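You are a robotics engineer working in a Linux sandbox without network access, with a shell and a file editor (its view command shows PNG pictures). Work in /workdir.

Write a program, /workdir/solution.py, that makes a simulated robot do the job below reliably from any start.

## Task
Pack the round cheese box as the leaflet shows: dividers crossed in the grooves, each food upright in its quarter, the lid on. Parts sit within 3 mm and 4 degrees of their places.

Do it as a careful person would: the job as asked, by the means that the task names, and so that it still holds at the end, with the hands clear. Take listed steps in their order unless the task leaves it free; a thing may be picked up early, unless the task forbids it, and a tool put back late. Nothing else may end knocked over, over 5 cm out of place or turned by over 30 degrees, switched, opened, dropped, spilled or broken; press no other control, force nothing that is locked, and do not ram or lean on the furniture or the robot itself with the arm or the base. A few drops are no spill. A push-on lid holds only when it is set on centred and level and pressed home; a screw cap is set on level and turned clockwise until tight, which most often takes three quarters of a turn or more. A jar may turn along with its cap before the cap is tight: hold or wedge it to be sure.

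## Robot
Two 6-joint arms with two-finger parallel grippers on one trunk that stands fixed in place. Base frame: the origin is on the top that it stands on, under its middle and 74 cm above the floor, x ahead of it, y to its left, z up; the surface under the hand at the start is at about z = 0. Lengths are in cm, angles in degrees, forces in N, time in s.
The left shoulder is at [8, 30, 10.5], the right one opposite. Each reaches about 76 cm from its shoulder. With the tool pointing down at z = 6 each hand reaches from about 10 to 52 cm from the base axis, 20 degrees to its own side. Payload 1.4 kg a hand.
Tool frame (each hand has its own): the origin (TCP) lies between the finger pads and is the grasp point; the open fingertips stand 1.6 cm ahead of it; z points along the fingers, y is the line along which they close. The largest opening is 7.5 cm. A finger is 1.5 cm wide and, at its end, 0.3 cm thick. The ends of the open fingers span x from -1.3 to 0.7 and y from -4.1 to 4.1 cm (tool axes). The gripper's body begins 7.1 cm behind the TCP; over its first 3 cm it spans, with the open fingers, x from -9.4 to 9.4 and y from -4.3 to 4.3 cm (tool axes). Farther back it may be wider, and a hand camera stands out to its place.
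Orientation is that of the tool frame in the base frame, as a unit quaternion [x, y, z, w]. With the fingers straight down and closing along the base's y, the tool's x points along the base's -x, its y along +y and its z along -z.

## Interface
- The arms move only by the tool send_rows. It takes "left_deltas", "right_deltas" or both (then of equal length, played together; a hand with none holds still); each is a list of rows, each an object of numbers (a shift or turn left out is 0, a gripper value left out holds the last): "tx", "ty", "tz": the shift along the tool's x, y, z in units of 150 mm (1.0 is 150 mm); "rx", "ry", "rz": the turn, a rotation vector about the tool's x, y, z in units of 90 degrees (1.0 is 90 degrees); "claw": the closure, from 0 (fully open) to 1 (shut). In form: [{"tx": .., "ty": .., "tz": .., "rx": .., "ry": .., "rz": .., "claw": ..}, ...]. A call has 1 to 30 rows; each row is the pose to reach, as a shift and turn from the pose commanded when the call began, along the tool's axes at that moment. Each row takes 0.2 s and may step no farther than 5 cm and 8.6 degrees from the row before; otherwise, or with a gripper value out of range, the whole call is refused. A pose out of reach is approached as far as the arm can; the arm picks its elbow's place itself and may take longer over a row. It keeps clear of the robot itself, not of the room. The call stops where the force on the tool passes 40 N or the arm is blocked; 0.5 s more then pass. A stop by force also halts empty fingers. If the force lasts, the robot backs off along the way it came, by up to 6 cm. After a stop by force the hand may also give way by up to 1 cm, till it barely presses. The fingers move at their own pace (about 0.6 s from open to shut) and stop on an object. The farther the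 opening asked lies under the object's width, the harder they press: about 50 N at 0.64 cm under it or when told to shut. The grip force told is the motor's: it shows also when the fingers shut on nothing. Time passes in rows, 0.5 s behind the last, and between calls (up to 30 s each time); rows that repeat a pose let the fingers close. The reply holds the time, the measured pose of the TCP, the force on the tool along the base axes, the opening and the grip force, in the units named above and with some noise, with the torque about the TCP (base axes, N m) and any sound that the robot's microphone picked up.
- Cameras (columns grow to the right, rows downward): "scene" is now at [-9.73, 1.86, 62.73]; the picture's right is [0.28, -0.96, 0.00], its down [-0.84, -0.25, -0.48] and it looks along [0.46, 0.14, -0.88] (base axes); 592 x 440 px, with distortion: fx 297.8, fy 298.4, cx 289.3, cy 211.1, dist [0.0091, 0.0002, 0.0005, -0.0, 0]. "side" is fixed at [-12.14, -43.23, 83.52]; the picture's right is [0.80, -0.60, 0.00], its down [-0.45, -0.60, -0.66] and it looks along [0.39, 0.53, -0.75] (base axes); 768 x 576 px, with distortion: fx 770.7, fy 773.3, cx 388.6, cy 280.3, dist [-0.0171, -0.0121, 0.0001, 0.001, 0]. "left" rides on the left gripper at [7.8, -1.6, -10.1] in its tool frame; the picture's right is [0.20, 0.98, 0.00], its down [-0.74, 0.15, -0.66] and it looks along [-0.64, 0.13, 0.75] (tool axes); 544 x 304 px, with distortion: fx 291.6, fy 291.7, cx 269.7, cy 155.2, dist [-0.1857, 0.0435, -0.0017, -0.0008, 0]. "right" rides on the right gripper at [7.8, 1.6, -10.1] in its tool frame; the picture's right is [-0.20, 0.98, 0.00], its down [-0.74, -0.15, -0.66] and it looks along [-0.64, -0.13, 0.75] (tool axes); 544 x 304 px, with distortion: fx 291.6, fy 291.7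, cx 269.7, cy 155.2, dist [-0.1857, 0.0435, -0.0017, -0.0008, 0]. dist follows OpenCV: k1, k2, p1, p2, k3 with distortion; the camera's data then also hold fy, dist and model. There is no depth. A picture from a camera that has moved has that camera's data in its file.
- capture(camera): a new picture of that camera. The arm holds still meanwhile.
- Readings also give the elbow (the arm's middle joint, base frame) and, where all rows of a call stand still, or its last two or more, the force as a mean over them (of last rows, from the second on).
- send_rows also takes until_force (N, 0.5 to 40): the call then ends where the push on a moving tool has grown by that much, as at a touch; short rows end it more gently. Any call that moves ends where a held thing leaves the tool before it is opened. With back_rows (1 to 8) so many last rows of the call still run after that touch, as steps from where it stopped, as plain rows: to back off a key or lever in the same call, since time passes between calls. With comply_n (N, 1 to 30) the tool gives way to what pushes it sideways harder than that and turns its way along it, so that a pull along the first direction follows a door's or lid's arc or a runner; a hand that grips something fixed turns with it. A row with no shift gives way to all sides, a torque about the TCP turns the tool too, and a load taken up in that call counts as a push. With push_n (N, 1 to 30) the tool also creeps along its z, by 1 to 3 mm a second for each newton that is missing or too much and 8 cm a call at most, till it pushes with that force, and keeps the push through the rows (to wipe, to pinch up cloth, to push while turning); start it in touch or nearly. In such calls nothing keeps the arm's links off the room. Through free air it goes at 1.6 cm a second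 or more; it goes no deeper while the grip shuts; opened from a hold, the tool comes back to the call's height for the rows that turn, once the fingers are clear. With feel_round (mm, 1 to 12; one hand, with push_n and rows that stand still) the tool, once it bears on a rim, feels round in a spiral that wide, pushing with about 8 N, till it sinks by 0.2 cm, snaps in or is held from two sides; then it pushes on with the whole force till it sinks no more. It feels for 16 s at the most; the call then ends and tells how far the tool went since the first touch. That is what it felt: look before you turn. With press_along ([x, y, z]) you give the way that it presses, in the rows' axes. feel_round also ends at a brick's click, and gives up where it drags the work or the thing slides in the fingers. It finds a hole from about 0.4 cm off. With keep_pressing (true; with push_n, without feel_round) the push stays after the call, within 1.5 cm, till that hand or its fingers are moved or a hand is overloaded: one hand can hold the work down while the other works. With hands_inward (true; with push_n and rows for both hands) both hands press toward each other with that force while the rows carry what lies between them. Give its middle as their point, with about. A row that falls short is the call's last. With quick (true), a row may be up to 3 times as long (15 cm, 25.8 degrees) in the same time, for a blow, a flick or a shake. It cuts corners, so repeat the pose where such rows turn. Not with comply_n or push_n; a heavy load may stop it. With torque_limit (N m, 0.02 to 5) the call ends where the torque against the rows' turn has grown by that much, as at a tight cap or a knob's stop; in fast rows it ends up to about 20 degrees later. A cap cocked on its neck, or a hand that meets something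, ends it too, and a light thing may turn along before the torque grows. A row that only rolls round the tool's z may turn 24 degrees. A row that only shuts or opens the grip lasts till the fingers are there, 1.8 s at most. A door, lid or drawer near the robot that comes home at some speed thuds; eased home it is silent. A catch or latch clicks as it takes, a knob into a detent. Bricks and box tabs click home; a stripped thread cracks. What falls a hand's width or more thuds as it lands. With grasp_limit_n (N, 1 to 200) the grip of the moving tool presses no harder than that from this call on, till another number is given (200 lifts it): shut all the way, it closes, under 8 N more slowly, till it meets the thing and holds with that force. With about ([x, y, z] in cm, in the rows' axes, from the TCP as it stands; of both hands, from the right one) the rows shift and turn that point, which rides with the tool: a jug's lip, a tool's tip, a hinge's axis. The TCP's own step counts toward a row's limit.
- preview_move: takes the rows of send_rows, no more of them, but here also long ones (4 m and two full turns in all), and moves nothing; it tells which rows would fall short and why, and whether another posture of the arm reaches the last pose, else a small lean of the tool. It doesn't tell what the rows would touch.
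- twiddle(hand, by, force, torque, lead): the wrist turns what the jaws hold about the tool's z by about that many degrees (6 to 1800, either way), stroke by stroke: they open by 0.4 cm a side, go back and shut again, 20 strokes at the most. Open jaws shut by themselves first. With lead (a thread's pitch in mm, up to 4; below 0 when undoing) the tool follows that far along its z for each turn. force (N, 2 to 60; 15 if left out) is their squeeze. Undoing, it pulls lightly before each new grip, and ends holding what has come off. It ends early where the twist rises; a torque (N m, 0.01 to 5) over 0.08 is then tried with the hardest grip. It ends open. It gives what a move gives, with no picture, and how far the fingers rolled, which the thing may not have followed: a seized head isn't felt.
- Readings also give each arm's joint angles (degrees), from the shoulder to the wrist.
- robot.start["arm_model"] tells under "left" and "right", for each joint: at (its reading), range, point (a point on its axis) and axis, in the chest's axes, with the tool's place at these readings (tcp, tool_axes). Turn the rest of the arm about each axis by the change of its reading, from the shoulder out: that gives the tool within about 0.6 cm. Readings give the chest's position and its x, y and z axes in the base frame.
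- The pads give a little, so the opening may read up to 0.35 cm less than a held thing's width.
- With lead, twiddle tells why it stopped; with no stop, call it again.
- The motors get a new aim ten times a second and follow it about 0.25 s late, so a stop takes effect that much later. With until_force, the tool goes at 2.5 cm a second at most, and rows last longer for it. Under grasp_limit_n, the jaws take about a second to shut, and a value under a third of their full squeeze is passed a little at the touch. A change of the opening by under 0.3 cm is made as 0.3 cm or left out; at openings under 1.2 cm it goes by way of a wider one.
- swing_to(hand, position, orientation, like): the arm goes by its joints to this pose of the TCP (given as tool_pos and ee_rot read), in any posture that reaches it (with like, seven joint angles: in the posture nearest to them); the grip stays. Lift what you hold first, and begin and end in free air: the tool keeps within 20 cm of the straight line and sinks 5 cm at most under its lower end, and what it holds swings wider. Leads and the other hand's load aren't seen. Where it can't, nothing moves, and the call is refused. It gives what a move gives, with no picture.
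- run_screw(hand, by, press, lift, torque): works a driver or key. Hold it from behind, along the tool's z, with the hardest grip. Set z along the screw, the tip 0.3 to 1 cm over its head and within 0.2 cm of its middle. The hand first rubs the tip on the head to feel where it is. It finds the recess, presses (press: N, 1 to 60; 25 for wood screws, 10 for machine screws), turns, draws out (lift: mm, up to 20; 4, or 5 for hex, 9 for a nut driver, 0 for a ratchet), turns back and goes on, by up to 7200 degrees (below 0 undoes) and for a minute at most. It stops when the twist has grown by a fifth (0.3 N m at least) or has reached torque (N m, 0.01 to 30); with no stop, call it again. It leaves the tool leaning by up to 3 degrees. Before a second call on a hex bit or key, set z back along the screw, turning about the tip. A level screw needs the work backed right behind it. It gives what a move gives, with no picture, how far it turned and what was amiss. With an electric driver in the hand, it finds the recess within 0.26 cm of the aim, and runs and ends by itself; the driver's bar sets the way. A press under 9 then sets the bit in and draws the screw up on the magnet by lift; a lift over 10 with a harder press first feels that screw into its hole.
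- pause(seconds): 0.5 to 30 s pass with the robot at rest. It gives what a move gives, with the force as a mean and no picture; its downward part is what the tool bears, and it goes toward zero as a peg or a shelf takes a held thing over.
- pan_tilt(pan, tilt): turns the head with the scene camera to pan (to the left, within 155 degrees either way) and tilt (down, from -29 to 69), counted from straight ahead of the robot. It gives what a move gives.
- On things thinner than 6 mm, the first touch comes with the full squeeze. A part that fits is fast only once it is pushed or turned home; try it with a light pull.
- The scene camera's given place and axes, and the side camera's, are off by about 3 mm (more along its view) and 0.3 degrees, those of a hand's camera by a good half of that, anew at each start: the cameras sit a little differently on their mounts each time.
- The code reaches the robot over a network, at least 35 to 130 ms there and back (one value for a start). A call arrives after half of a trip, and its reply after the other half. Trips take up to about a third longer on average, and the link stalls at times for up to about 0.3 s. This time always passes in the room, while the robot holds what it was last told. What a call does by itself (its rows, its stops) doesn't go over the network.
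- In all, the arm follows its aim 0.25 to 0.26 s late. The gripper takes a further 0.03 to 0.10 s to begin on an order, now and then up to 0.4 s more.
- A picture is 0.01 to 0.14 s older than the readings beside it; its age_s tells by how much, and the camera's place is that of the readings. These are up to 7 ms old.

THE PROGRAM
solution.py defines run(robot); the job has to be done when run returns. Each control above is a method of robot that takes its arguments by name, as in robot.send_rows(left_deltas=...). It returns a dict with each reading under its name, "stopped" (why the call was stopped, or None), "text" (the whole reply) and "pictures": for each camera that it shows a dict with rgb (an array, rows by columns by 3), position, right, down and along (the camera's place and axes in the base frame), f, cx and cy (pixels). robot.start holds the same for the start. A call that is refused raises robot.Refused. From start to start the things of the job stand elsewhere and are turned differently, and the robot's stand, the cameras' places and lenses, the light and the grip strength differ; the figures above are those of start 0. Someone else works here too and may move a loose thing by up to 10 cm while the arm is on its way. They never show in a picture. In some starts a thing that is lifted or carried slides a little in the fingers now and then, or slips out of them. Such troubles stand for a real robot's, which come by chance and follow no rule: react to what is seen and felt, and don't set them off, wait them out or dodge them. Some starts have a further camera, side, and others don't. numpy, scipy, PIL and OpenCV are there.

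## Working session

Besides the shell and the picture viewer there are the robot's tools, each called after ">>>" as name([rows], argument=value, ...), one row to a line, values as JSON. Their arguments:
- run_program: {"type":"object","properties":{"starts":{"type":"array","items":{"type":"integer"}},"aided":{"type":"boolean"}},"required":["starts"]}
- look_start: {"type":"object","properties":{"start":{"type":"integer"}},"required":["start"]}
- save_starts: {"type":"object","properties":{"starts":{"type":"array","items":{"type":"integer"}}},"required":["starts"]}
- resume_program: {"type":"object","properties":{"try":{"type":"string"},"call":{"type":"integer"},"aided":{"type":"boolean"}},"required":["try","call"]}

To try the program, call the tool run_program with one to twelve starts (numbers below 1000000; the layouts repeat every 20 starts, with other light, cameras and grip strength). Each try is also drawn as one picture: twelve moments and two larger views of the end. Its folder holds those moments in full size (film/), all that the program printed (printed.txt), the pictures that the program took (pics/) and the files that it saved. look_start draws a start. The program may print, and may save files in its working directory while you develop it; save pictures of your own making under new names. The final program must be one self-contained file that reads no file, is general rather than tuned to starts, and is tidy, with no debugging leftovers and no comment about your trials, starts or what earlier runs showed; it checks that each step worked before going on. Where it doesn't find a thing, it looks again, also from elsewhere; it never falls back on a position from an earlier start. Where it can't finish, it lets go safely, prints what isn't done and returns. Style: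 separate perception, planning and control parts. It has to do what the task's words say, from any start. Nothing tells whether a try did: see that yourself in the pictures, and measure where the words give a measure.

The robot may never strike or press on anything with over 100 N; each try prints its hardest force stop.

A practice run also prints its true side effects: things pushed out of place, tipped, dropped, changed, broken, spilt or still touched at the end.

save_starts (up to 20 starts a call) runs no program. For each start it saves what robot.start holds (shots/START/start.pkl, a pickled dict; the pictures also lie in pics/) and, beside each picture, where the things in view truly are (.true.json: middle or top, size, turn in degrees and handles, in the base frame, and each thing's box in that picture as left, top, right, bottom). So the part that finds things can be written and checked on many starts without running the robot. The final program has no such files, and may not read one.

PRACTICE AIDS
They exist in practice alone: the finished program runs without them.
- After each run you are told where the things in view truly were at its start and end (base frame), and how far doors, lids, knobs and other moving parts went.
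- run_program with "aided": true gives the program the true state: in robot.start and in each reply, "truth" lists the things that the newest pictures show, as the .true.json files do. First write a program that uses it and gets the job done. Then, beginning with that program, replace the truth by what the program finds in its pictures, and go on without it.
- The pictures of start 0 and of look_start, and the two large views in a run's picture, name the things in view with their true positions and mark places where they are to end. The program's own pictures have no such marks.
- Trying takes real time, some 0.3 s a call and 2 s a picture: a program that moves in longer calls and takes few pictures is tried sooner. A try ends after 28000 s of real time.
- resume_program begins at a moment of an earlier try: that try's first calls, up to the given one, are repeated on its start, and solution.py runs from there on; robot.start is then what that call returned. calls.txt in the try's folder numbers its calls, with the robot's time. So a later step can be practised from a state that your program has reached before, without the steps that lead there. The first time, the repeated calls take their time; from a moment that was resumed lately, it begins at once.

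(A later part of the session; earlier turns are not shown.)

```bash
cd /workdir; cat src/p0_geometry.py src/p1*.py
```

```text
"""Pack the round cheese box: two crossed dividers, four foods, then the lid.

The file has these parts:
  geometry    poses and rotations
  models      the shapes of the arms and of the things
  perception  edge fits in the pictures, fused into one belief about things and arm errors
  planning    grips, viewpoints and routes that are in reach and clear of everything
  control     moving one arm and its fingers
  job         the steps of the leaflet, each checked, and recovery from setbacks

Lengths are in cm, angles in degrees, forces in N. Poses are 4 x 4 matrices, or stacks of them.
"""
from collections import namedtuple
from contextlib import contextmanager, suppress
from copy import copy
from itertools import product

import cv2
import numpy as np
from scipy.spatial.transform import Rotation

HANDS = ("left", "right")


class Setback(Exception):
    """A step did not work out; the job looks around again and retries."""


# ======================================================================================
# Geometry
# ======================================================================================

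X, Y, Z = np.eye(3)


def unit(v):
    return v / (np.linalg.norm(v, axis=-1, keepdims=True) + 1e-12)


def dot(a, b):
    return (a * b).sum(-1)


def wrap(angle, period=360):
    return (angle + period / 2) % period - period / 2


def heading(v):
    return np.degrees(np.arctan2(v[..., 1], v[..., 0]))


def level(angle):
    """The level unit vector with this heading."""
    a = np.radians(angle)
    return np.stack([np.cos(a), np.sin(a), np.zeros_like(a)], -1)


def rotation(vector):
    vector = np.asarray(vector, float)
    matrices = Rotation.from_rotvec(vector.reshape(-1, 3), degrees=True).as_matrix()
    return matrices.reshape(vector.shape[:-1] + (3, 3))


def about(axis, angle):
    return rotation(np.multiply.outer(angle, axis))


def pose(R=np.eye(3), p=(0, 0, 0)):
    R, p = np.asarray(R, float), np.asarray(p, float)
    T = np.zeros(np.broadcast_shapes(R.shape[:-2], p.shape[:-1]) + (4, 4))
    T[..., :3, :3], T[..., :3, 3], T[..., 3, 3] = R, p, 1
    return T


def invert(T):
    R = np.swapaxes(T[..., :3, :3], -1, -2)
    return pose(R, -dot(R, T[..., None, :3, 3]))


def apply(T, points):
    return points @ np.swapaxes(T[..., :3, :3], -1, -2) + T[..., None, :3, 3]


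def twist(x):
    """The pose given by a shift and a rotation vector."""
    return pose(rotation(x[..., 3:]), x[..., :3])


def untwist(T):
    turn = Rotation.from_matrix(T[..., :3, :3].reshape(-1, 3, 3)).as_rotvec(degrees=True)
    return np.concatenate([T[..., :3, 3], turn.reshape(T.shape[:-2] + (3,))], -1)


def raised(T, height):
    return pose(p=np.multiply.outer(height, Z)) @ T


def tilt_of(T):
    return np.degrees(np.arccos(np.clip(T[2, 2], -1, 1)))


def grid(*axes):
    """All combinations of the values, as one array per axis."""
    return [a.ravel() for a in np.meshgrid(*axes, indexing="ij")]


FINGERS_DOWN = np.diag([-1.0, 1.0, -1.0])


def tool_pose(p, yaw, pitch, roll=0.0):
    """The hand's camera looks towards yaw; a positive pitch points the fingers that way too."""
    return pose(about(Z, yaw) @ about(-Y, pitch) @ about(X, roll) @ FINGERS_DOWN, p)


def tool_angles(T):
    R = T[..., :3, :3] @ FINGERS_DOWN
    return (heading(R[..., 0]), np.degrees(np.arcsin(R[..., 2, 0])),
            np.degrees(np.arctan2(R[..., 2, 1], R[..., 2, 2])))


def read_tool(reply, hand):
    return pose(Rotation.from_quat(reply[hand + "_ee_rot"]).as_matrix(), reply[hand + "_tool_pos"])


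def read_camera(picture):
    axes = np.array([picture["right"], picture["down"], picture["along"]]).T
    return pose(Rotation.from_matrix(axes).as_matrix(), picture["position"])


# ======================================================================================
# Models: the arms
# ======================================================================================

MAX_OPENING = 7.5
TIP = 1.6 * Z
# Cross sections of a finger in the tool frame: z, x of its back, x of its front, thickness.
FINGER = np.array([(1.6, 0.6, -0.5, 0.3), (-0.9, 0.75, -3.1, 0.8), (-3.0, 0.85, -5.8, 1.6),
                   (-5.5, 0.85, -9.0, 2.3), (-9.0, 0.85, -9.0, 2.3)])
PALM = np.array([(x, y, z) for x in (0.7, -3, -6, -9.5) for y in (-3.7, 0, 3.7) for z in (-7, -9.5)])


def ball_gap(centres, radii, other_centres, other_radii):
    gaps = np.linalg.norm(centres[..., :, None, :] - other_centres[..., None, :, :], axis=-1)
    return (gaps - radii[:, None] - other_radii).min((-1, -2))


def finger_section(z):
    return (np.interp(z, FINGER[::-1, 0], FINGER[::-1, k]) for k in (1, 2, 3))


def finger_corners(z, opening):
    """Corners of both fingers' cross sections at the heights z, indexed [finger, height, corner]."""
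    back, front, thick = finger_section(z)
    return np.array([[(x, side * (opening / 2 + y), z) for x in (back, front) for y in (0 * z, thick)]
                     for side in (-1, 1)]).transpose(0, 3, 1, 2)


def finger_edges(opening):
    return finger_corners(np.r_[np.arange(1.6, -4, -0.25), -4.5, -5.5], opening).reshape(-1, 3)


def finger_distance(points, opening):
    """Signed distance from the fingers, of points in the tool frame."""
    x, y, z = np.moveaxis(points, -1, 0)
    back, front, thick = finger_section(z)
    out = np.abs(y) - opening / 2
    return np.maximum.reduce([x - back, 0.7 * (front - x), -out, out - thick, z - TIP[2]])


class Linkage:
    """Closed-form kinematics of one arm: a turning base, three pitch joints, a side and a roll joint."""

    MIN_BEND, MAX_SIDE = 22, 68  # these keep it away from its singular postures
    UPPER_ARM = slice(0, 6)  # of the chain of links

    def __init__(self, start, hand):
        model, used = start["arm_model"][hand], [0, 1, 3, 4, 5, 6]
        points = np.array(model["point"])[used] + start["chest position"]
        axes = np.array(model["axis"])[used]
        tool = pose(np.array(model["tool_axes"]).T, np.add(model["tcp"], start["chest position"]))
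        wrist = points[5] + axes[5] * dot(points[4] - points[5], axes[5])
        self.wrist = apply(invert(tool), wrist[None])[0]
        self.base = points[0] * (1, 1, 0)
        self.shoulder = np.linalg.norm((points[1] - points[0])[:2]), points[1, 2]
        self.lengths = np.linalg.norm(np.diff([*points[1:4], wrist], axis=0), axis=1)
        zero = self.solve(tool)[0] - np.array(model["at"])[used]
        self.limits = np.array(model["range"])[used] + zero[:, None]
        self.limits[0] = -120, 120
        self.limits[2, 0] = self.MIN_BEND
        self.limits[4] = -self.MAX_SIDE, self.MAX_SIDE
        self.mount = invert(read_tool(start, hand)) @ read_camera(start["pictures"][hand])

    def solve(self, T):
        """Joint angles, a point on each joint's axis, and the axes, for the tool pose T."""
        upper, fore, short = self.lengths
        wrist = T[..., :3, :3] @ self.wrist + T[..., :3, 3]
        out = unit((wrist - self.base) * (1, 1, 0))
        across, fingers = np.cross(Z, out), T[..., :3, 2]
        down = unit(fingers - across * dot(fingers, across)[..., None])
        side_axis = np.cross(down, across)
        shoulder = self.base + out * self.shoulder[0] + Z * self.shoulder[1]
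        knuckle = wrist - short * down
        span = np.linalg.norm(knuckle - shoulder, axis=-1)
        bend = np.arccos(np.clip((span ** 2 - upper ** 2 - fore ** 2) / (2 * upper * fore), -1, 1))
        lean = (np.arctan2(dot(knuckle - shoulder, out), (knuckle - shoulder)[..., 2])
                - np.arctan2(fore * np.sin(bend), upper + fore * np.cos(bend)))
        elbow = shoulder + upper * (out * np.sin(lean)[..., None] + Z * np.cos(lean)[..., None])
        dip = np.pi - np.arctan2(dot(down, out), -down[..., 2])
        angles = np.stack([np.arctan2(out[..., 1], out[..., 0]), lean, bend, dip - lean - bend,
                           np.arcsin(dot(fingers, across)),
                           np.arctan2(dot(side_axis, T[..., :3, 1]), -dot(side_axis, T[..., :3, 0]))], -1)
        points = np.stack(np.broadcast_arrays(self.base, shoulder, elbow, knuckle, wrist, wrist), -2)
        axes = np.stack(np.broadcast_arrays(Z, across, across, across, side_axis, fingers), -2)
        return np.degrees(angles), points, axes

    def slack(self, T):
        """Degrees left to the nearest joint limit; negative when T is out of reach."""
        angles = self.solve(T)[0]
        return np.minimum(angles - self.limits[:, 0], self.limits[:, 1] - angles).min(-1)

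    def turned(self, T, angles):
        """The tool pose T after each joint has turned by its angle."""
        _, points, axes = self.solve(T)
        for joint in range(5, -1, -1):
            R = rotation(axes[..., joint, :] * angles[..., joint, None])
            T = pose(R, points[..., joint, :] - dot(R, points[..., None, joint, :])) @ T
        return T

    def gravity(self, T):
        """Rough torque (N m) of the arm's weight about each joint."""
        _, points, axes = self.solve(T)
        _, shoulder, elbow, knuckle = np.moveaxis(points, -2, 0)[:4]
        hand = T[..., :3, :3] @ (self.wrist + 4.6 * Z) + T[..., :3, 3]
        loads = [((shoulder + elbow) / 2, 0.8, 1), (elbow, 0.5, 1), ((elbow + knuckle) / 2, 0.6, 2),
                 (knuckle, 0.4, 2), (hand, 0.9, 5)]
        return sum(dot(axes, np.cross(centre[..., None, :] - points, -0.0981 * mass * Z)) * (np.arange(6) <= joint)
                   for centre, mass, joint in loads)

    def links(self, T):
        """Centres and radii of a chain of balls that covers the arm up to its wrist."""
        points = self.solve(T)[1]
        chain = [(points[..., 0, :] + 6 * Z, 5.5)]
        for a, b, count, radius in ((1, 2, 5, 4.8), (2, 3, 5, 4.5), (3, 4, 2, 4.0)):
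            chain += [(points[..., a, :] + (points[..., b, :] - points[..., a, :]) * k / count, radius)
                      for k in range(count)]
        chain.append((points[..., 4, :], 4.0))
        return np.stack([c for c, _ in chain], -2), np.array([r for _, r in chain])

    def housing(self, T):
        """Balls that cover the hand's motor, its camera and its palm."""
        camera = self.mount[:3, 3]
        centres = np.vstack([self.wrist + 5.5 * Z, camera * (0.4, 0.5, 1.1), camera, PALM])
        return apply(T, centres), np.r_[3.5, 2.0, 2.3, np.full(len(PALM), 0.8)]

    def self_gap(self, T):
        """From the hand to its own shoulder and upper arm; the robot won't go where this is negative."""
        (centres, radii), (hand, sizes) = self.links(T), self.housing(T)
        return ball_gap(hand, sizes + 0.4 * (sizes > 1), centres[..., self.UPPER_ARM, :], radii[self.UPPER_ARM])

    def balls(self, T, fingers=np.zeros((0, 3))):
        """The links and the housing, and these points on the fingers."""
        centres, radii = zip(self.links(T), self.housing(T), (apply(T, fingers), np.zeros(len(fingers))))
        return np.concatenate(centres, -2), np.concatenate(radii)


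# ======================================================================================
# Models: the things
# ======================================================================================
# A thing's frame has its origin under its middle, z up. Colours are "tones": the logarithms of
# brightness, of red over green and of green over blue, less those of the wooden table.
# An edge is a row of: point, tangent, a direction across it, and the way the tone changes in
# that direction (zero if it may change in any way).
# A patch is a row of: point, tone, tolerance.

ANY, BRIGHTER, GREENER, YELLOWER = np.array([(0, 0, 0), (1, 0, 0), (-0.45, -0.89, 0), (0.5, 0.4, 0.77)])
WOOD = (0.0, 0.0, 0.0, 0.4, 0.06, 0.09)
TRAY_FLOOR = 0.4


def edges_along(points, tangents, across, change):
    return np.hstack(np.broadcast_arrays(points, tangents, np.array(across, float), change))


def line_edges(a, b, count, across, change):
    a, b = np.array(a, float), np.array(b, float)
    return edges_along(a + np.outer((np.arange(count) + 0.5) / count, b - a), unit(b - a), across, change)


def spokes(count):
    return level(np.linspace(0, 360, 2 * count, endpoint=False)[1::2])


def ring_edges(out, radius, z, across, change):
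    return edges_along(out * radius + z * Z, np.cross(Z, out), across, change)


def facing(out, eye, radius):
    """The spokes on the side of a cylinder that the eye sees squarely."""
    return out[out @ eye > radius + 0.2 * np.hypot(*eye[:2])]


def drum_edges(eye, radius, low, high, fillet, count=40, top=True, foot=True):
    """The outline of a cylinder round z with rounded rims."""
    out, rows = spokes(count), []
    far = out @ eye < radius
    for z, way, wanted in ((high - fillet, Z, top), (low + fillet, -Z, foot)):
        if wanted:
            arc = out[far == (way @ (eye - z * Z) > 0)]
            core, tangent = arc * (radius - fillet) + z * Z, np.cross(Z, arc)
            normal = unit(np.cross(tangent, eye - core))
            normal *= np.sign(dot(normal, arc + way))[:, None]
            rows.append(edges_along(core + fillet * normal, tangent, normal, ANY))
    distance = np.hypot(*eye[:2])
    if distance > radius + 1:
        for side in level(heading(eye) + np.array([-1, 1]) * np.degrees(np.arccos(radius / distance))):
            rows.append(line_edges(side * radius + (low + fillet) * Z, side * radius + (high - fillet) * Z,
                                   max(2, round(2 * (high - low))), side, ANY))
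    return np.vstack(rows)


def patches_at(points, colour):
    return np.hstack([points, np.tile(colour, (len(points), 1))])


def block_distance(points, centre, half):
    gap = np.abs(points - centre) - half
    return np.linalg.norm(np.maximum(gap, 0), axis=-1) + np.minimum(gap.max(-1), 0)


def drum_distance(points, radius, low, high, bore=None):
    r = np.hypot(points[..., 0], points[..., 1])
    radial = r - radius if bore is None else np.maximum(r - radius, bore - r)
    axial = np.maximum(low - points[..., 2], points[..., 2] - high)
    return np.hypot(np.maximum(radial, 0), np.maximum(axial, 0)) + np.minimum(np.maximum(radial, axial), 0)


def tips_at(points, yaw, pitch, roll=0.0):
    """Tool poses with the fingertips at the points."""
    return tool_pose(points, yaw, pitch, roll) @ pose(p=-TIP)


# A way to rest: the thing's pose over a spot on the ground, and the turns about the vertical that
# are worth trying, as seen from a camera.
Posture = namedtuple("Posture", "pose yaws")


class Thing:
    """A shape that can be found in pictures and kept clear of."""

    name = ""
    radius = height = 0.0
    symmetry = 0  # the least turn about z that leaves it unchanged; 0 for a round thing

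    def postures(self):
        """The upright one comes first."""
        yaws = {0: [0.0], 180: np.arange(-84.0, 90, 6), 360: np.arange(-44.0, 45, 4)}[self.symmetry]
        return [Posture(np.eye(4), yaws)]

    def edges(self, eye):
        """The edges that show from the eye, which is given in the thing's frame."""
        raise NotImplementedError

    def patches(self, eye):
        """Spots of known colour that show from the eye."""
        raise NotImplementedError

    def distance(self, points):
        """Signed distance from the thing's surface."""
        return drum_distance(points, self.radius, 0, self.height)

    def hull(self):
        """Points round its underside and its top."""
        return np.vstack([spokes(16) * self.radius + z * Z for z in (0, self.height)])

    def middle(self, T):
        return T[..., :3, 3] + self.height / 2 * T[..., :3, 2]

    def wobble(self):
        """Shifts and turns about its middle that each move its outline by about 1 cm."""
        arms = np.cross(np.eye(3)[:, None], self.hull() - self.height / 2 * Z)
        return np.r_[1, 1, 1, np.degrees(0.9 / np.linalg.norm(arms, axis=-1).max(1))]


class Box(Thing):
    name, radius, height = "box", 8.7, 5.6
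    bore, floor, rib_radius, rib_top = 8.33, 0.5, 7.54, 4.8
    band = (-0.8, -0.38, -0.04, 0.5, 0.22, 0.18)

    def __init__(self):
        self.grooves_known = False
        self.filled = set()  # headings of the pairs of grooves that hold a divider

    def shows_inside(self, eye, edges):
        points = edges[:, :3]
        at_rim = points + (eye - points) * ((self.height - points[:, 2]) / (eye[2] - points[:, 2]))[:, None]
        return edges[np.hypot(at_rim[:, 0], at_rim[:, 1]) < self.bore - 0.2]

    def groove_edges(self, eye):
        """The ribs beside the empty grooves, and the tops of the dividers in the others."""
        rows = [np.zeros((0, 12))]
        for yaw in (0, 90, 180, 270):
            out = level(yaw)
            for side in (np.cross(Z, out), np.cross(out, Z)):
                if yaw % 180 in self.filled:
                    top = side * Divider.width / 2 + (self.floor + Divider.height) * Z
                    rows.append(line_edges(top + 0.8 * out, top + 7.4 * out, 14, -side,
                                           BRIGHTER if side @ eye > 1 else ANY))
                elif out @ eye < 5.5:
                    for offset, across in ((0.264, side), (0.70, -side)):
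                        foot = out * self.rib_radius + side * offset
                        rows.append(line_edges(foot + Z, foot + 4.1 * Z, 12, across, BRIGHTER))
        return self.shows_inside(eye, np.vstack(rows))

    def edges(self, eye):
        out = spokes(120)
        far, near, floor = out[out @ eye < 6], out[out @ eye > 11], out[::2][out[::2] @ eye < 5]
        rows = [ring_edges(far, self.bore, self.height, far, BRIGHTER),
                ring_edges(out, self.radius, self.height, out, ANY),
                ring_edges(near, 8.75, 1.226, Z, GREENER), ring_edges(near, 8.75, 3.309, -Z, GREENER),
                self.shows_inside(eye, ring_edges(floor, self.bore, 0.42, -floor, BRIGHTER))]
        return np.vstack(rows + [self.groove_edges(eye)] * self.grooves_known)

    def patches(self, eye):
        return np.vstack([patches_at(facing(spokes(24), eye, 8.75) * 8.75 + 2.27 * Z, self.band),
                          patches_at(spokes(12) * 8.52 + self.height * Z, (0.1, 0, 0, 0.5, 0.08, 0.12))])

    def distance(self, points):
        ribs = np.stack([np.abs(points[..., :2]).max(-1), np.abs(points[..., :2]).min(-1), points[..., 2]], -1)
        return np.minimum.reduce([drum_distance(points, self.radius, 0, self.height, self.bore),
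                                  drum_distance(points, self.radius, 0, self.floor),
                                  block_distance(ribs, (8.0, 0, 2.4), (0.45, 0.7, 2.4))])


class Leaflet(Thing):
    """The leaflet's foot runs along x, and it leans back towards y."""

    name, radius, height, symmetry = "leaflet", 21.0, 26.5, 360
    slope = about(-X, 29)
    paper = (0.2, -0.1, -0.18, 0.25, 0.04, 0.05)

    def edges(self, eye):
        up, half = self.slope[:, 2], self.radius * X
        return np.vstack([line_edges(0.4 * up - half, 0.4 * up + half, 40, up, (0.4, -0.45, -0.8))]
                         + [line_edges(s * half + up, s * half + 12 * up, 12, s * X, ANY) for s in (-1, 1)])

    def patches(self, eye):
        row = np.outer(np.linspace(-19.5, 19.5, 10), X)
        return np.vstack([patches_at(row + 2.2 * self.slope[:, 2], self.paper),
                          patches_at(row[::3] - 1.5 * Y, WOOD),
                          patches_at(np.outer((-23, 23), X) + Y, WOOD)])

    def distance(self, points):
        return block_distance(points @ self.slope, (0, 5, 15), (self.radius, 5, 16))


class Tray:
    """A flat rectangle with a rim, round these points of the table."""

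    rim_height = 1.2

    def __init__(self, points):
        centre, size, yaw = cv2.minAreaRect(points.astype(np.float32))
        self.frame, self.half = invert(pose(about(Z, yaw), (*centre, 0))), np.array(size) / 2

    def inset(self, points):
        """How far within its outline the points are."""
        return (self.half - np.abs(apply(self.frame, points)[..., :2])).min(-1)

    def distance(self, points):
        """From its rim."""
        return np.maximum(np.abs(self.inset(points)) - 0.5, points[..., 2] - self.rim_height)


# Tool poses in a part's frame to choose from, how well each holds it, its width there, the force to use,
# and by how many degrees it may sway about the tool's x.
Grips = namedtuple("Grips", "poses merits width squeeze sway", defaults=[0.25])


class Part(Thing):
    """A thing to be packed."""

    play = (1.2, 2.0)  # by how much the open fingers are wider than it: at least, and where there is room
    seat = None        # its pose in the packed box, whose x points right and y away from the robot
    tolerance = None   # from that pose: sideways, in height and in degrees

    def grips(self):
        """The grips by which it can be packed."""
        raise NotImplementedError

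    def rescue_grips(self):
        """Further kinds of grips, by which it can be picked up when it has fallen over."""
        return []

    def turns(self):
        """Turns about z that leave it unchanged."""
        return pose(about(Z, np.arange(0.0, 360, self.symmetry or 7.5)))


class Divider(Part):
    radius, height, width, symmetry = 8.2, 4.4, 0.4, 180
    entry, tolerance = Box.rib_top, (0.5, 0.25, 2.0)
    colour = (-0.5, 0.1, 0.09, 0.55, 0.07, 0.1)

    def __init__(self, name, notch_up, yaw):
        self.name, self.notch_up, self.yaw = name, notch_up, yaw
        self.seat = pose(about(Z, yaw), Box.floor * Z)

    def postures(self):
        return super().postures() + [  # flat on the ground, and on the blocks of its tray
            Posture(pose(about(X, 90), (0, self.height / 2, z)), np.arange(-84.0, 90, 6))
            for z in (self.width / 2, 1.8)]

    def edges(self, eye):
        near, top = np.sign(eye[1]) * 0.2 * Y, self.height * Z
        low, high = (2.4, 4.1) if self.notch_up else (0.3, 2.0)
        rows = [line_edges(near + (x, 0, low), near + (x, 0, high), 5, X, ANY) for x in (-0.27, 0.27)]
        for out in (X, -X):
            inner, outer = 0.8 * out, 7.8 * out
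            rim = top + (-near if eye[2] > self.height else near)
            rows.append(line_edges(rim + inner, rim + outer, 18, Z, ANY))
            if eye[2] - self.height > abs(eye[1]):
                rows.append(line_edges(top + near + inner, top + near + outer, 18, -near, BRIGHTER))
            if abs(eye[1]) > 1:
                foot = -near if eye[2] < 0 else near
                rows.append(line_edges(foot + inner, foot + outer, 18, -Z, ANY))
            end = self.radius * out + (-near if out @ eye > self.radius else near)
            rows.append(line_edges(end + 0.4 * Z, end + 4.0 * Z, 12, out, ANY))
        return np.vstack(rows)

    def patches(self, eye):
        """On its face; seen edge-on, that mirrors its surroundings, and then on its upper edge."""
        x, z = grid((-7.4, -5, -2.5, 2.5, 5, 7.4), (1.2, 3.2))
        if abs(unit(eye)[1]) < 0.2:
            z = 0 * x + self.height * (eye[2] > 0)
        return patches_at(np.c_[x, 0 * x, z], self.colour)

    def distance(self, points):
        return block_distance(points, (0, 0, self.height / 2), (self.radius, self.width / 2, self.height / 2))

    def hull(self):
        return np.stack(grid(np.linspace(-self.radius, self.radius, 17), (-0.2, 0.2), (0, self.height)), -1)

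    def grips(self):
        offset, depth, pitch = grid((-4, -3.2, -2.6, 2.6, 3.2, 4), (1.5, 2.1), np.arange(-10.0, 41, 5))
        merits = -np.abs(pitch - 18) / 60 - np.abs(offset) / 5 + 0.1 * (offset > 0) + depth
        return Grips(tips_at(np.c_[offset, 0 * offset, self.height - depth], 0, pitch), merits, self.width, 40)

    def on_face(self, poses):
        """Into its own frame, from one that lies on either of its faces with x along it and z up."""
        flat = pose(about(X, -90), self.height / 2 * Z)
        return flat @ np.concatenate([poses, pose(about(Z, 180)) @ poses])

    def rescue_grips(self):
        """By its lower edge, or from one long edge to the other."""
        upright = self.grips()
        offset, pitch, skew = grid((-1.6, 1.6), np.arange(-10.0, 41, 10), np.arange(-24.0, 25, 8))
        across = pose(about(X, skew)) @ tips_at(np.outer(offset, X), 0, pitch)
        across[:, :3, 3] += across[:, :3, 2] * (0.25 + np.abs(skew) / 26)[:, None]
        merits = -np.abs(pitch - 5) / 40 - np.abs(skew) / 16
        return [upright._replace(poses=pose(about(X, 180), self.height * Z) @ upright.poses),
                Grips(self.on_face(across), np.tile(merits, 2), self.height, 12, 5)]

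    def touches(self):
        """Both fingertips on a face, a little apart."""
        offset, pitch = grid((-1.2, -0.6, 0, 0.6, 1.2), np.arange(-10.0, 51, 10))
        poses = tips_at(np.outer(offset, Y) + self.width * Z, 90, pitch)
        return Grips(self.on_face(poses), np.tile(-np.abs(offset) / 2 - np.abs(pitch) / 60, 2), 4, 0)


class Food(Part):
    """A round food; rings are its printed edges: radius, height and the change of tone upwards."""

    play, tolerance = (0.45, 1.6), (0.25, 0.3, 3.0)

    def __init__(self, name, quarter, radius, height, fillet, squeeze, top, side, rings=()):
        self.name, self.radius, self.height, self.fillet = name, radius, height, fillet
        self.top, self.side, self.rings = top, side, rings
        self.squeeze = squeeze
        self.seat = pose(p=(3.25 * quarter[0], 3.25 * quarter[1], Box.floor))

    def silhouette(self, eye):
        return drum_edges(eye, self.radius, 0, self.height, self.fillet)

    def postures(self):
        lying = pose(about(Y, 90), (-self.height / 2, 0, self.radius))
        return super().postures() + [Posture(lying, np.arange(0.0, 360, 22.5))]

    def edges(self, eye):
        near = facing(spokes(40), eye, self.radius)
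        return np.vstack([self.silhouette(eye)]
                         + [ring_edges(near, r, z, Z, change) for r, z, change in self.rings])

    def patches(self, eye):
        z, colour = self.side
        top = spokes(8 if eye[2] > self.height + 2 else 0) * (self.radius - 0.7) + self.height * Z
        return np.vstack([patches_at(top, self.top),
                          patches_at(facing(spokes(12), eye, self.radius) * self.radius + z * Z, colour)])

    def grips(self):
        shift, depth, pitch = grid((-0.4, 0.0, 0.4, 0.8), (1.3, 1.7), np.arange(10.0, 41, 5))
        merits = -np.abs(pitch - 20) / 100 - np.abs(shift) / 4 + depth / 4
        poses = tips_at(np.c_[shift, 0 * shift, self.height - depth], 0, pitch)
        return Grips(poses, merits, 2 * self.radius, self.squeeze)

    def rescue_grips(self):
        """Across its middle, from the side or from below, which leaves its top free."""
        pitch = np.arange(120.0, 286, 5)
        poses = tips_at(self.height / 2 * Z, 0, pitch) @ pose(p=0.8 * Z)
        return [Grips(poses, -np.abs(pitch - 210) / 200, 2 * self.radius, self.squeeze)]


class Jar(Food):
    cap_radius, cap_foot = 2.03, 3.33

    def postures(self):
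        return super().postures() + [Posture(pose(about(X, 180), self.height * Z), [0.0])]

    def silhouette(self, eye):
        return np.vstack([drum_edges(eye, self.cap_radius, self.cap_foot, self.height, 0.05, foot=False),
                          drum_edges(eye, self.radius, 0, 3.2, 0.2, top=False)])


class Lid(Part):
    name, radius, height = "lid", 9.14, 4.0
    entry, tolerance = Box.height, (0.7, 0.18, 1.5)
    top, knob_foot, knob_radius = 1.62, 2.5, 1.27
    seat = pose(p=4.5 * Z)

    def edges(self, eye):
        out = spokes(100)
        near = facing(out, eye, self.radius)
        return np.vstack([drum_edges(eye, self.knob_radius, self.knob_foot, self.height, 0.25, count=24),
                          ring_edges(out, self.radius, self.top, out, ANY),
                          ring_edges(near, self.radius, 0, Z, ANY),
                          ring_edges(out, 7.29, self.top, out, GREENER),
                          ring_edges(out, 7.64, self.top, -out, GREENER)])

    def patches(self, eye):
        return np.vstack([patches_at(spokes(4) * 0.6 + self.height * Z, (-0.7, 0.12, -0.1, 0.45, 0.1, 0.12)),
                          patches_at(spokes(8) * 8.4 + self.top * Z, (0.2, -0.01, 0.03, 0.35, 0.06, 0.09))])

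    def distance(self, points):
        return np.minimum(drum_distance(points, self.radius, 0, self.top),
                          drum_distance(points, self.knob_radius, 0, self.height))

    def hull(self):
        return np.vstack([spokes(24) * self.radius, spokes(24) * self.radius + self.top * Z,
                          spokes(8) * self.knob_radius + self.height * Z])

    def grips(self):
        pitch = np.arange(5.0, 36, 5)
        return Grips(tips_at((self.top + 0.5) * Z, 0, pitch), -np.abs(pitch - 18) / 60, 2 * self.knob_radius, 40)


def leaflet_steps():
    """The parts in the order in which the leaflet packs them, each with its seat."""
    red, white = (-0.6, 0.7, -0.22, 0.6, 0.3, 0.12), (0.25, -0.11, -0.17, 0.45, 0.05, 0.07)
    return [
        Divider("divider with its notch up", True, 0),
        Divider("divider with its notch down", False, 90),
        Food("cheddar", (1, 1), 2.28, 3.72, 0.28, 6, red, (2.0, red)),
        Food("crackers", (-1, 1), 2.155, 4.05, 0.05, 6,
             (0.12, 0.08, 0.18, 0.35, 0.06, 0.08), (2.0, (-0.7, -0.6, -0.6, 0.6, 0.3, 0.25)),
             [(2.15, 1.15, -YELLOWER), (2.15, 2.85, YELLOWER), (2.13, 4.03, BRIGHTER)]),
        Food("goat cheese", (-1, -1), 2.1, 3.5, 0.15, 5,
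             white, (2.4, (-0.1, -0.08, -0.14, 0.45, 0.06, 0.08)), [(2.06, 3.46, BRIGHTER)]),
        Jar("jar", (1, -1), 2.09, 4.27, 0.05, 7,
            (-0.2, 0.1, 0.58, 0.7, 0.12, 0.25), (1.5, (-0.3, -0.07, -0.12, 0.6, 0.08, 0.12)),
            [(2.09, 0.67, BRIGHTER), (2.09, 2.28, -BRIGHTER), (2.03, 3.33, YELLOWER)]),
        Lid(),
    ]
```

```bash
cd /workdir; head -330 src/p2_perception.py
```

```text
# ======================================================================================
# Perception: finding a shape in one picture
# ======================================================================================

TONE_MIX = np.array([[0.3, 1, 0], [0.55, -1, 1], [0.15, 0, -1]], np.float32)
GAMMA = 2.4

Fit = namedtuple("Fit", "pose information pull edges_seen edges_found colour")


class View:
    """One picture, with its lens and a mask of the pixels that the robot itself doesn't cover."""

    def __init__(self, camera, picture):
        self.camera, self.read_pose = camera, read_camera(picture)
        self.pose = self.read_pose  # until the belief has corrected it
        self.focal = np.array([picture["f"], picture.get("fy", picture["f"])])
        self.centre = np.array([picture["cx"], picture["cy"]])
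        self.distortion = picture.get("dist", np.zeros(5))
        rgb = picture["rgb"].astype(np.float32)
        self.light = cv2.GaussianBlur(((rgb + 14) / 128) ** GAMMA, (0, 0), 0.6)
        tone = np.log(cv2.GaussianBlur(rgb, (0, 0), 0.6) + 20) @ TONE_MIX
        wood = tone[::4, ::4][(tone[::4, ::4] > (4.2, 0.1, 0.2)).all(-1)]
        self.tone = tone - (np.median(wood, 0) if len(wood) > 200 else np.float32((5.0, 0.2, 0.3)))
        self.burnt = cv2.blur((rgb[..., [1, 0, 1]] > 246).astype(np.float32), (3, 3))
        self.free = np.zeros(rgb.shape[:2], np.uint8)
        self.free[2:-2, 2:-2] = 1

    def project(self, T, points):
        q = apply(T, points)
        depth = np.maximum(q[..., 2], 0.5)
        x, y = q[..., 0] / depth, q[..., 1] / depth
        k1, k2, p1, p2, k3 = self.distortion
        r2 = np.minimum(x * x + y * y, 4)
        k = 1 + r2 * (k1 + r2 * (k2 + r2 * k3))
        return np.stack([x * k + 2 * p1 * x * y + p2 * (r2 + 2 * x * x),
                         y * k + p1 * (r2 + 2 * y * y) + 2 * p2 * x * y], -1) * self.focal + self.centre

    @staticmethod
    def sample(image, pixels, mode=cv2.INTER_LINEAR):
        flat = pixels.reshape(-1, 2).astype(np.float32)
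        rows = np.resize(flat, (len(flat) // 1024 + 1, 1024, 2))
        values = cv2.remap(image, rows, None, mode).reshape((-1,) + image.shape[2:])
        return values[:len(flat)].reshape(pixels.shape[:-1] + image.shape[2:])

    def shows(self, pixels):
        return self.sample(self.free, pixels, cv2.INTER_NEAREST) > 0

    def hide(self, T, points, margin=4):
        """Mask the convex hull of the points, if they lie before the camera."""
        if apply(T, points)[:, 2].min() > 0.5:
            hull = cv2.convexHull(np.round(self.project(T, points)).astype(np.int32))
            cv2.fillConvexPoly(self.free, hull, 0)
            cv2.polylines(self.free, [hull], True, 0, 2 * margin)

    def normals(self, T, edges):
        """Where the edges lie in the picture, and the unit vectors across them."""
        pixels = self.project(T, edges[:, :3])
        along = self.project(T, edges[:, :3] + 0.01 * edges[:, 3:6]) - pixels
        across = self.project(T, edges[:, :3] + 0.01 * edges[:, 6:9]) - pixels
        normal = unit(along[..., ::-1] * (-1, 1))
        return pixels, normal * np.where(dot(normal, across) < 0, -1, 1)[..., None]


def edge_strength(step, change):
    return np.where(change.any(-1), dot(step, change), np.linalg.norm(step, axis=-1))


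def mean_seen(values, seen, unseen=0.25):
    """The mean over the last axis, drawn towards a middling value where little is seen."""
    weights = np.where(seen, 1, 0.35)
    return (np.where(seen, values, unseen) * weights).sum(-1) / np.maximum(weights.sum(-1), 1e-6)


def edge_score(view, T, edges, span, clear=True):
    pixels, normal = view.normals(T, edges)
    step = view.sample(view.tone, pixels + span * normal) - view.sample(view.tone, pixels - span * normal)
    return mean_seen(np.clip(edge_strength(step, edges[:, 9:]) / 0.2, -0.5, 1), view.shows(pixels) & clear)


def colour_match(view, T, patches):
    pixels = view.project(T, patches[:, :3])
    off = (view.sample(view.tone, pixels) - patches[:, 3:6]) / patches[:, 6:]
    off = np.where((off < 0) & (view.sample(view.burnt, pixels) > 0.3), 0, off)
    return np.exp(-dot(off, off) / 4), view.shows(pixels)


def thinned(rows, count):
    return rows[::max(1, round(len(rows) / count))]


def match_edges(view, T, edges, reach):
    """Look across each edge for the nearest clear step of tone; gives pixels, normals and weights."""
    pixels, normal = view.normals(T, edges)
    offsets = np.arange(-reach - 1.5, reach + 1.6, 0.5)
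    line = pixels[:, None] + offsets[:, None] * normal[:, None]
    light = sum(view.sample(view.light, line + k * normal[:, None, ::-1] * (-1, 1)) for k in (-1.2, 0, 1.2))
    profile = light / (light.mean(1, keepdims=True) + 1e-4) @ TONE_MIX / GAMMA
    strength = edge_strength(profile[:, 4:] - profile[:, :-4], edges[:, None, 9:])
    before, at, after, offsets = strength[:, :-2], strength[:, 1:-1], strength[:, 2:], offsets[3:-3]
    peaks = (at >= before) & (at > after) & view.shows(line[:, 3:-3])
    appeal = peaks * np.sqrt(np.maximum(at, 0)) * np.exp(-0.5 * (offsets / reach) ** 2)
    best = np.arange(len(edges)), appeal.argmax(1)
    shift = offsets[best[1]] + 0.25 * (before - after)[best] / np.minimum((before - 2 * at + after)[best], -1e-6)
    weight = np.clip((at[best] - 0.025) / 0.08, 0, 1) * (appeal[best] > 0)
    return pixels + (shift * (weight > 0))[:, None] * normal, normal, weight


class Search:
    """Finds a thing near its expected pose in the camera's frame.

    spread is the covariance of that pose, as a twist in the thing's frame. unblocked tells
    which of some points in that frame no other thing hides.
    """

    def __init__(self, view, thing, expected, spread, unblocked):
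        self.view, self.thing, self.unblocked = view, thing, unblocked
        self.expected, self.spread, self.root = expected, spread, np.linalg.cholesky(spread)
        points = thing.edges(invert(expected)[:3, 3])[:, :3]
        pixels = view.project(self.pose_at(np.vstack([np.zeros(6), self.root.T])), points)
        self.in_view = view.shows(pixels[0])
        self.in_view[self.in_view] = unblocked(points[self.in_view])
        self.blur = np.sqrt(np.median(((pixels[1:] - pixels[0]) ** 2).sum((0, 2))))  # in pixels

    def pose_at(self, x):
        return self.expected @ twist(x)

    def model(self, T):
        eye = invert(T)[:3, 3]
        return [rows[self.unblocked(rows[:, :3])] for rows in (self.thing.edges(eye), self.thing.patches(eye))]

    def rough(self, random):
        """A likely twist, by sampling ever closer round the best poses so far."""
        edges, patches = self.model(self.expected)
        edges, root, blur = thinned(edges, 90), self.root, self.blur
        best, step = np.zeros((1, 6)), 1.4
        while step * blur > 2.5:
            draws = best[random.integers(len(best), size=700)] + step * random.standard_normal((700, 6))
            draws = np.vstack([best, draws])
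            T = self.pose_at(draws @ root.T)
            score = (edge_score(self.view, T, edges, np.clip(step * blur / 5, 1.5, 4))
                     + 0.6 * mean_seen(*colour_match(self.view, T, patches)) - 0.004 * dot(draws, draws))
            best, step = draws[np.argsort(-score)[:12]], step * 0.45
        return root @ best[0]

    def refine(self, x):
        """Fit the edges robustly, starting from the twist x."""
        view, prior = self.view, np.linalg.inv(self.spread)
        for reach in (5, 4, 3, 2, 2):
            edges, patches = self.model(self.pose_at(x))
            edges = edges[view.shows(view.project(self.pose_at(x), edges[:, :3]))]
            if len(edges) < 12:
                return None
            target, normal, weight = match_edges(view, self.pose_at(x), edges, reach)
            nudged = self.pose_at(x) @ twist(np.vstack([np.zeros(6), 1e-3 * np.eye(6)]))
            offsets = dot(view.project(nudged, edges[:, :3]) - target, normal)
            residual, J, step = offsets[0], (offsets[1:] - offsets[0]).T / 1e-3, np.zeros(6)
            for scale in np.geomspace(reach, max(0.6, reach / 5), 8):
                weighted = J.T * weight / (1 + ((residual + J @ step) / scale) ** 2) ** 2 / max(1, scale) ** 2
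                step = -np.linalg.solve(weighted @ J + prior, weighted @ residual + prior @ x)
            x, residual = untwist(twist(x) @ twist(step)), residual + J @ step
        match, seen = colour_match(view, self.pose_at(x), patches)
        return Fit(self.pose_at(x), weighted @ J, -weighted @ residual, len(edges),
                   np.mean(np.minimum(2 * weight, 1) * (np.abs(residual) < 1)),
                   match[seen].mean() if seen.sum() > 2 else np.nan)

    def run(self, random, least_share=0.3):
        """The best fit, or None if too little of the thing is in view to judge."""
        if self.in_view.sum() < 16 or self.in_view.mean() < least_share:
            return None
        unmoved = self.refine(np.zeros(6))
        moved = [self.refine(x) for x in (self.rough(random), self.rough(random)) if x.any()]
        return max(filter(None, [unmoved, *moved]), default=None,
                   key=lambda fit: fit_merit(fit) + 0.04 * (fit is unmoved))


def fit_merit(fit):
    return fit.edges_found + 0.5 * np.nan_to_num(fit.colour, nan=0.4)


def is_sound(fit):
    return fit is not None and fit.edges_found > 0.45 and not fit.colour < 0.3


def scan(view, thing, posture, spots, count):
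    """The likeliest of the spots for the thing to rest on, as level poses."""
    world, eye = invert(view.pose), view.pose[:3, 3]
    spots = spots[view.shows(view.project(world, spots + Z))]
    if not len(spots):
        return []
    away = pose(about(Z, heading(spots - eye) - 90), spots)
    typical_eye = np.median(apply(invert(away), eye[None]), 0)
    shortlist = []
    for turn in pose(about(Z, np.array(posture.yaws))):
        model_eye = apply(invert(turn @ posture.pose), typical_eye)[0]
        T = world @ away @ turn @ posture.pose
        colour = mean_seen(*colour_match(view, T, thing.patches(model_eye)), unseen=0.1)
        keep = np.argsort(-colour)[:3000 // len(posture.yaws)]
        edges = thinned(thing.edges(model_eye), 80)
        span = max(1.6, 0.25 * view.focal[0] / np.linalg.norm(typical_eye))
        shortlist.append((away[keep] @ turn, colour[keep] + edge_score(view, T[keep], edges, span)))
    T, scores = map(np.concatenate, zip(*shortlist))
    T, found = T[np.argsort(-scores)], []
    while len(T) and len(found) < count:
        found.append(T[0])
        apart = np.linalg.norm(T[:, :3, 3] - T[0, :3, 3], axis=1) > 2.5
        T = T[apart | (T[:, :3, 0] @ T[0, :3, 0] < 0.5)]
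    return found


def find_trays(view):
    """The trays on the table, and their bare spots as rows of x, y and free radius."""
    cell = 0.5
    x, y = np.meshgrid(np.arange(0, 60, cell), np.arange(-50, 80, cell), indexing="ij")
    pixels = view.project(invert(view.pose), np.stack([x, y, 0 * x + Tray.rim_height], -1))
    tone = view.sample(view.tone, pixels)
    blue = ((tone[..., 1] < -0.15) & (tone[..., 2] < -0.2) & view.shows(pixels)).astype(np.uint8)
    count, labels = cv2.connectedComponents(cv2.morphologyEx(blue, cv2.MORPH_OPEN, np.ones((2, 2), np.uint8)))
    trays = [Tray(np.c_[x[labels == k], y[labels == k]]) for k in range(1, count) if (labels == k).sum() > 240]
    room = cv2.distanceTransform(blue, cv2.DIST_L2, 5) * cell
    return trays, np.stack([x, y, room], -1)[room > 0]


# ======================================================================================
# Perception: the belief about where everything truly is
# ======================================================================================

NUDGED = np.array([0.5, 0.5, 0, 0, 0, 2])        # how far a resting thing may have been pushed, in level axes
WEDGED = np.array([0.03, 0.03, 0.3, 1, 1, 0.2])  # how far a divider or the lid may stand proud of its seat
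SLIPPED = np.array([0.2, 0, 0.6, 0, 5, 0])       # how far a held thing may have slid, in the tool's axes


class Belief:
    """An extended Kalman filter over the things' poses and the errors of the arms and cameras.

    The arms' readings are off by degrees, so each picture of a thing also calibrates the arm
    that took it. A thing's pose is kept relative to its carrier: the table (None), the box or
    a hand. Methods that take x work on a stack of states, which gives their derivatives.
    """

    PLAY = np.array([0.08, 0.08, 0.1, 0.15, 0.25, 0.25])  # joint errors that change as the arm moves

    def __init__(self, start, linkages):
        self.linkages = linkages
        self.mean, self.cov, self.slots = np.zeros(0), np.zeros((0, 0)), {}
        self.carrier, self.anchor, self.lost, self.dropped = {}, {}, set(), set()
        self.trays = []
        self.reading = {hand: read_tool(start, hand) for hand in HANDS}
        self.opening = {hand: start[hand + "_grip_width"] for hand in HANDS}
        self.head = read_camera(start["pictures"]["scene"])
        self.reset("scene", [0.3, 0.3, 0.5, 0.3, 0.3, 0.3])
        for hand in HANDS:
            self.reset((hand, "offset"), [1, 1, 1.2, 2, 3, 3.5])
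            self.reset((hand, "flex"), [0.01, 0.1, 0.15, 0.4, 0.6, 0.3], [0, 0.1, 0.2, 0.6, 1, 0.5])
            self.reset((hand, "play"), self.PLAY)
            self.reset((hand, "shift"), [1, 1, 1])
            self.reset((hand, "mount"), [0.17, 0.17, 0.2, 0.2, 0.2, 0.2])

    @contextmanager
    def supposing(self):
        """Whatever is changed within this block is undone at its end."""
        saved = {name: copy(value) for name, value in vars(self).items()}
        yield
        vars(self).update(saved)

    def reset(self, key, sigma, mean=0.0):
        if key not in self.slots:
            self.slots[key] = slice(len(self.mean), len(self.mean) + len(sigma))
            self.mean, self.cov = np.pad(self.mean, (0, len(sigma))), np.pad(self.cov, (0, len(sigma)))
        slot = self.slots[key]
        self.mean[slot], self.cov[slot], self.cov[:, slot] = mean, 0, 0
        self.loosen(key, sigma)

    def loosen(self, key, sigma):
        self.cov[self.slots[key], self.slots[key]] += np.diag(np.square(sigma))

    def spread(self, thing, sigma):
        """As a covariance in the thing's frame, errors given in the axes of its hand, or else in level axes."""
        T = self.place(thing)
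        if self.carrier[thing] in HANDS:
            frame = invert(T) @ self.tool(self.carrier[thing])
        else:
            frame = invert(T) @ pose(p=thing.middle(T))
        root = untwist(frame @ twist(1e-3 * np.diag(sigma)) @ invert(frame)) / 1e-3
        return root.T @ root

    def unsettle(self, thing, sigma):
        self.cov[self.slots[thing], self.slots[thing]] += self.spread(thing, sigma)

    def value(self, key, x):
        return (self.mean if x is None else x)[..., self.slots[key]]

    def note_reading(self, hand, reading):
        step = untwist(invert(self.reading[hand]) @ reading)
        kept = np.exp(-(np.linalg.norm(step[:3]) + np.linalg.norm(step[3:]) / 3) / 12)
        slot = self.slots[hand, "play"]
        self.mean[slot] *= kept
        self.cov[slot] *= kept
        self.cov[:, slot] *= kept
        self.loosen((hand, "play"), self.PLAY * np.sqrt(1 - kept ** 2))
        self.reading[hand] = reading

    def tool(self, hand, x=None, reading=None):
        """The true pose of the tool."""
        T = self.reading[hand] if reading is None else reading
        errors = (self.value((hand, "offset"), x) + self.value((hand, "play"), x)
                  + self.value((hand, "flex"), x) * self.linkages[hand].gravity(T))
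        return pose(p=self.value((hand, "shift"), x)) @ self.linkages[hand].turned(T, errors)

    def reading_for(self, hand, target, rounds=4):
        """What the arm reads when its tool truly is at the target."""
        reading = target
        for _ in range(rounds):
            reading = reading @ invert(self.tool(hand, reading=reading)) @ target
        return reading

    def camera(self, name, x=None):
        if name == "scene":
            return self.head @ twist(self.value("scene", x))
        return self.tool(name, x) @ self.linkages[name].mount @ twist(self.value((name, "mount"), x))

    def place(self, item, x=None):
        """The true pose of the table (None), a hand or a thing."""
        if item is None:
            return np.eye(4)
        if item in HANDS:
            return self.tool(item, x)
        return self.place(self.carrier[item], x) @ self.anchor[item] @ twist(self.value(item, x))

    def middle(self, thing):
```

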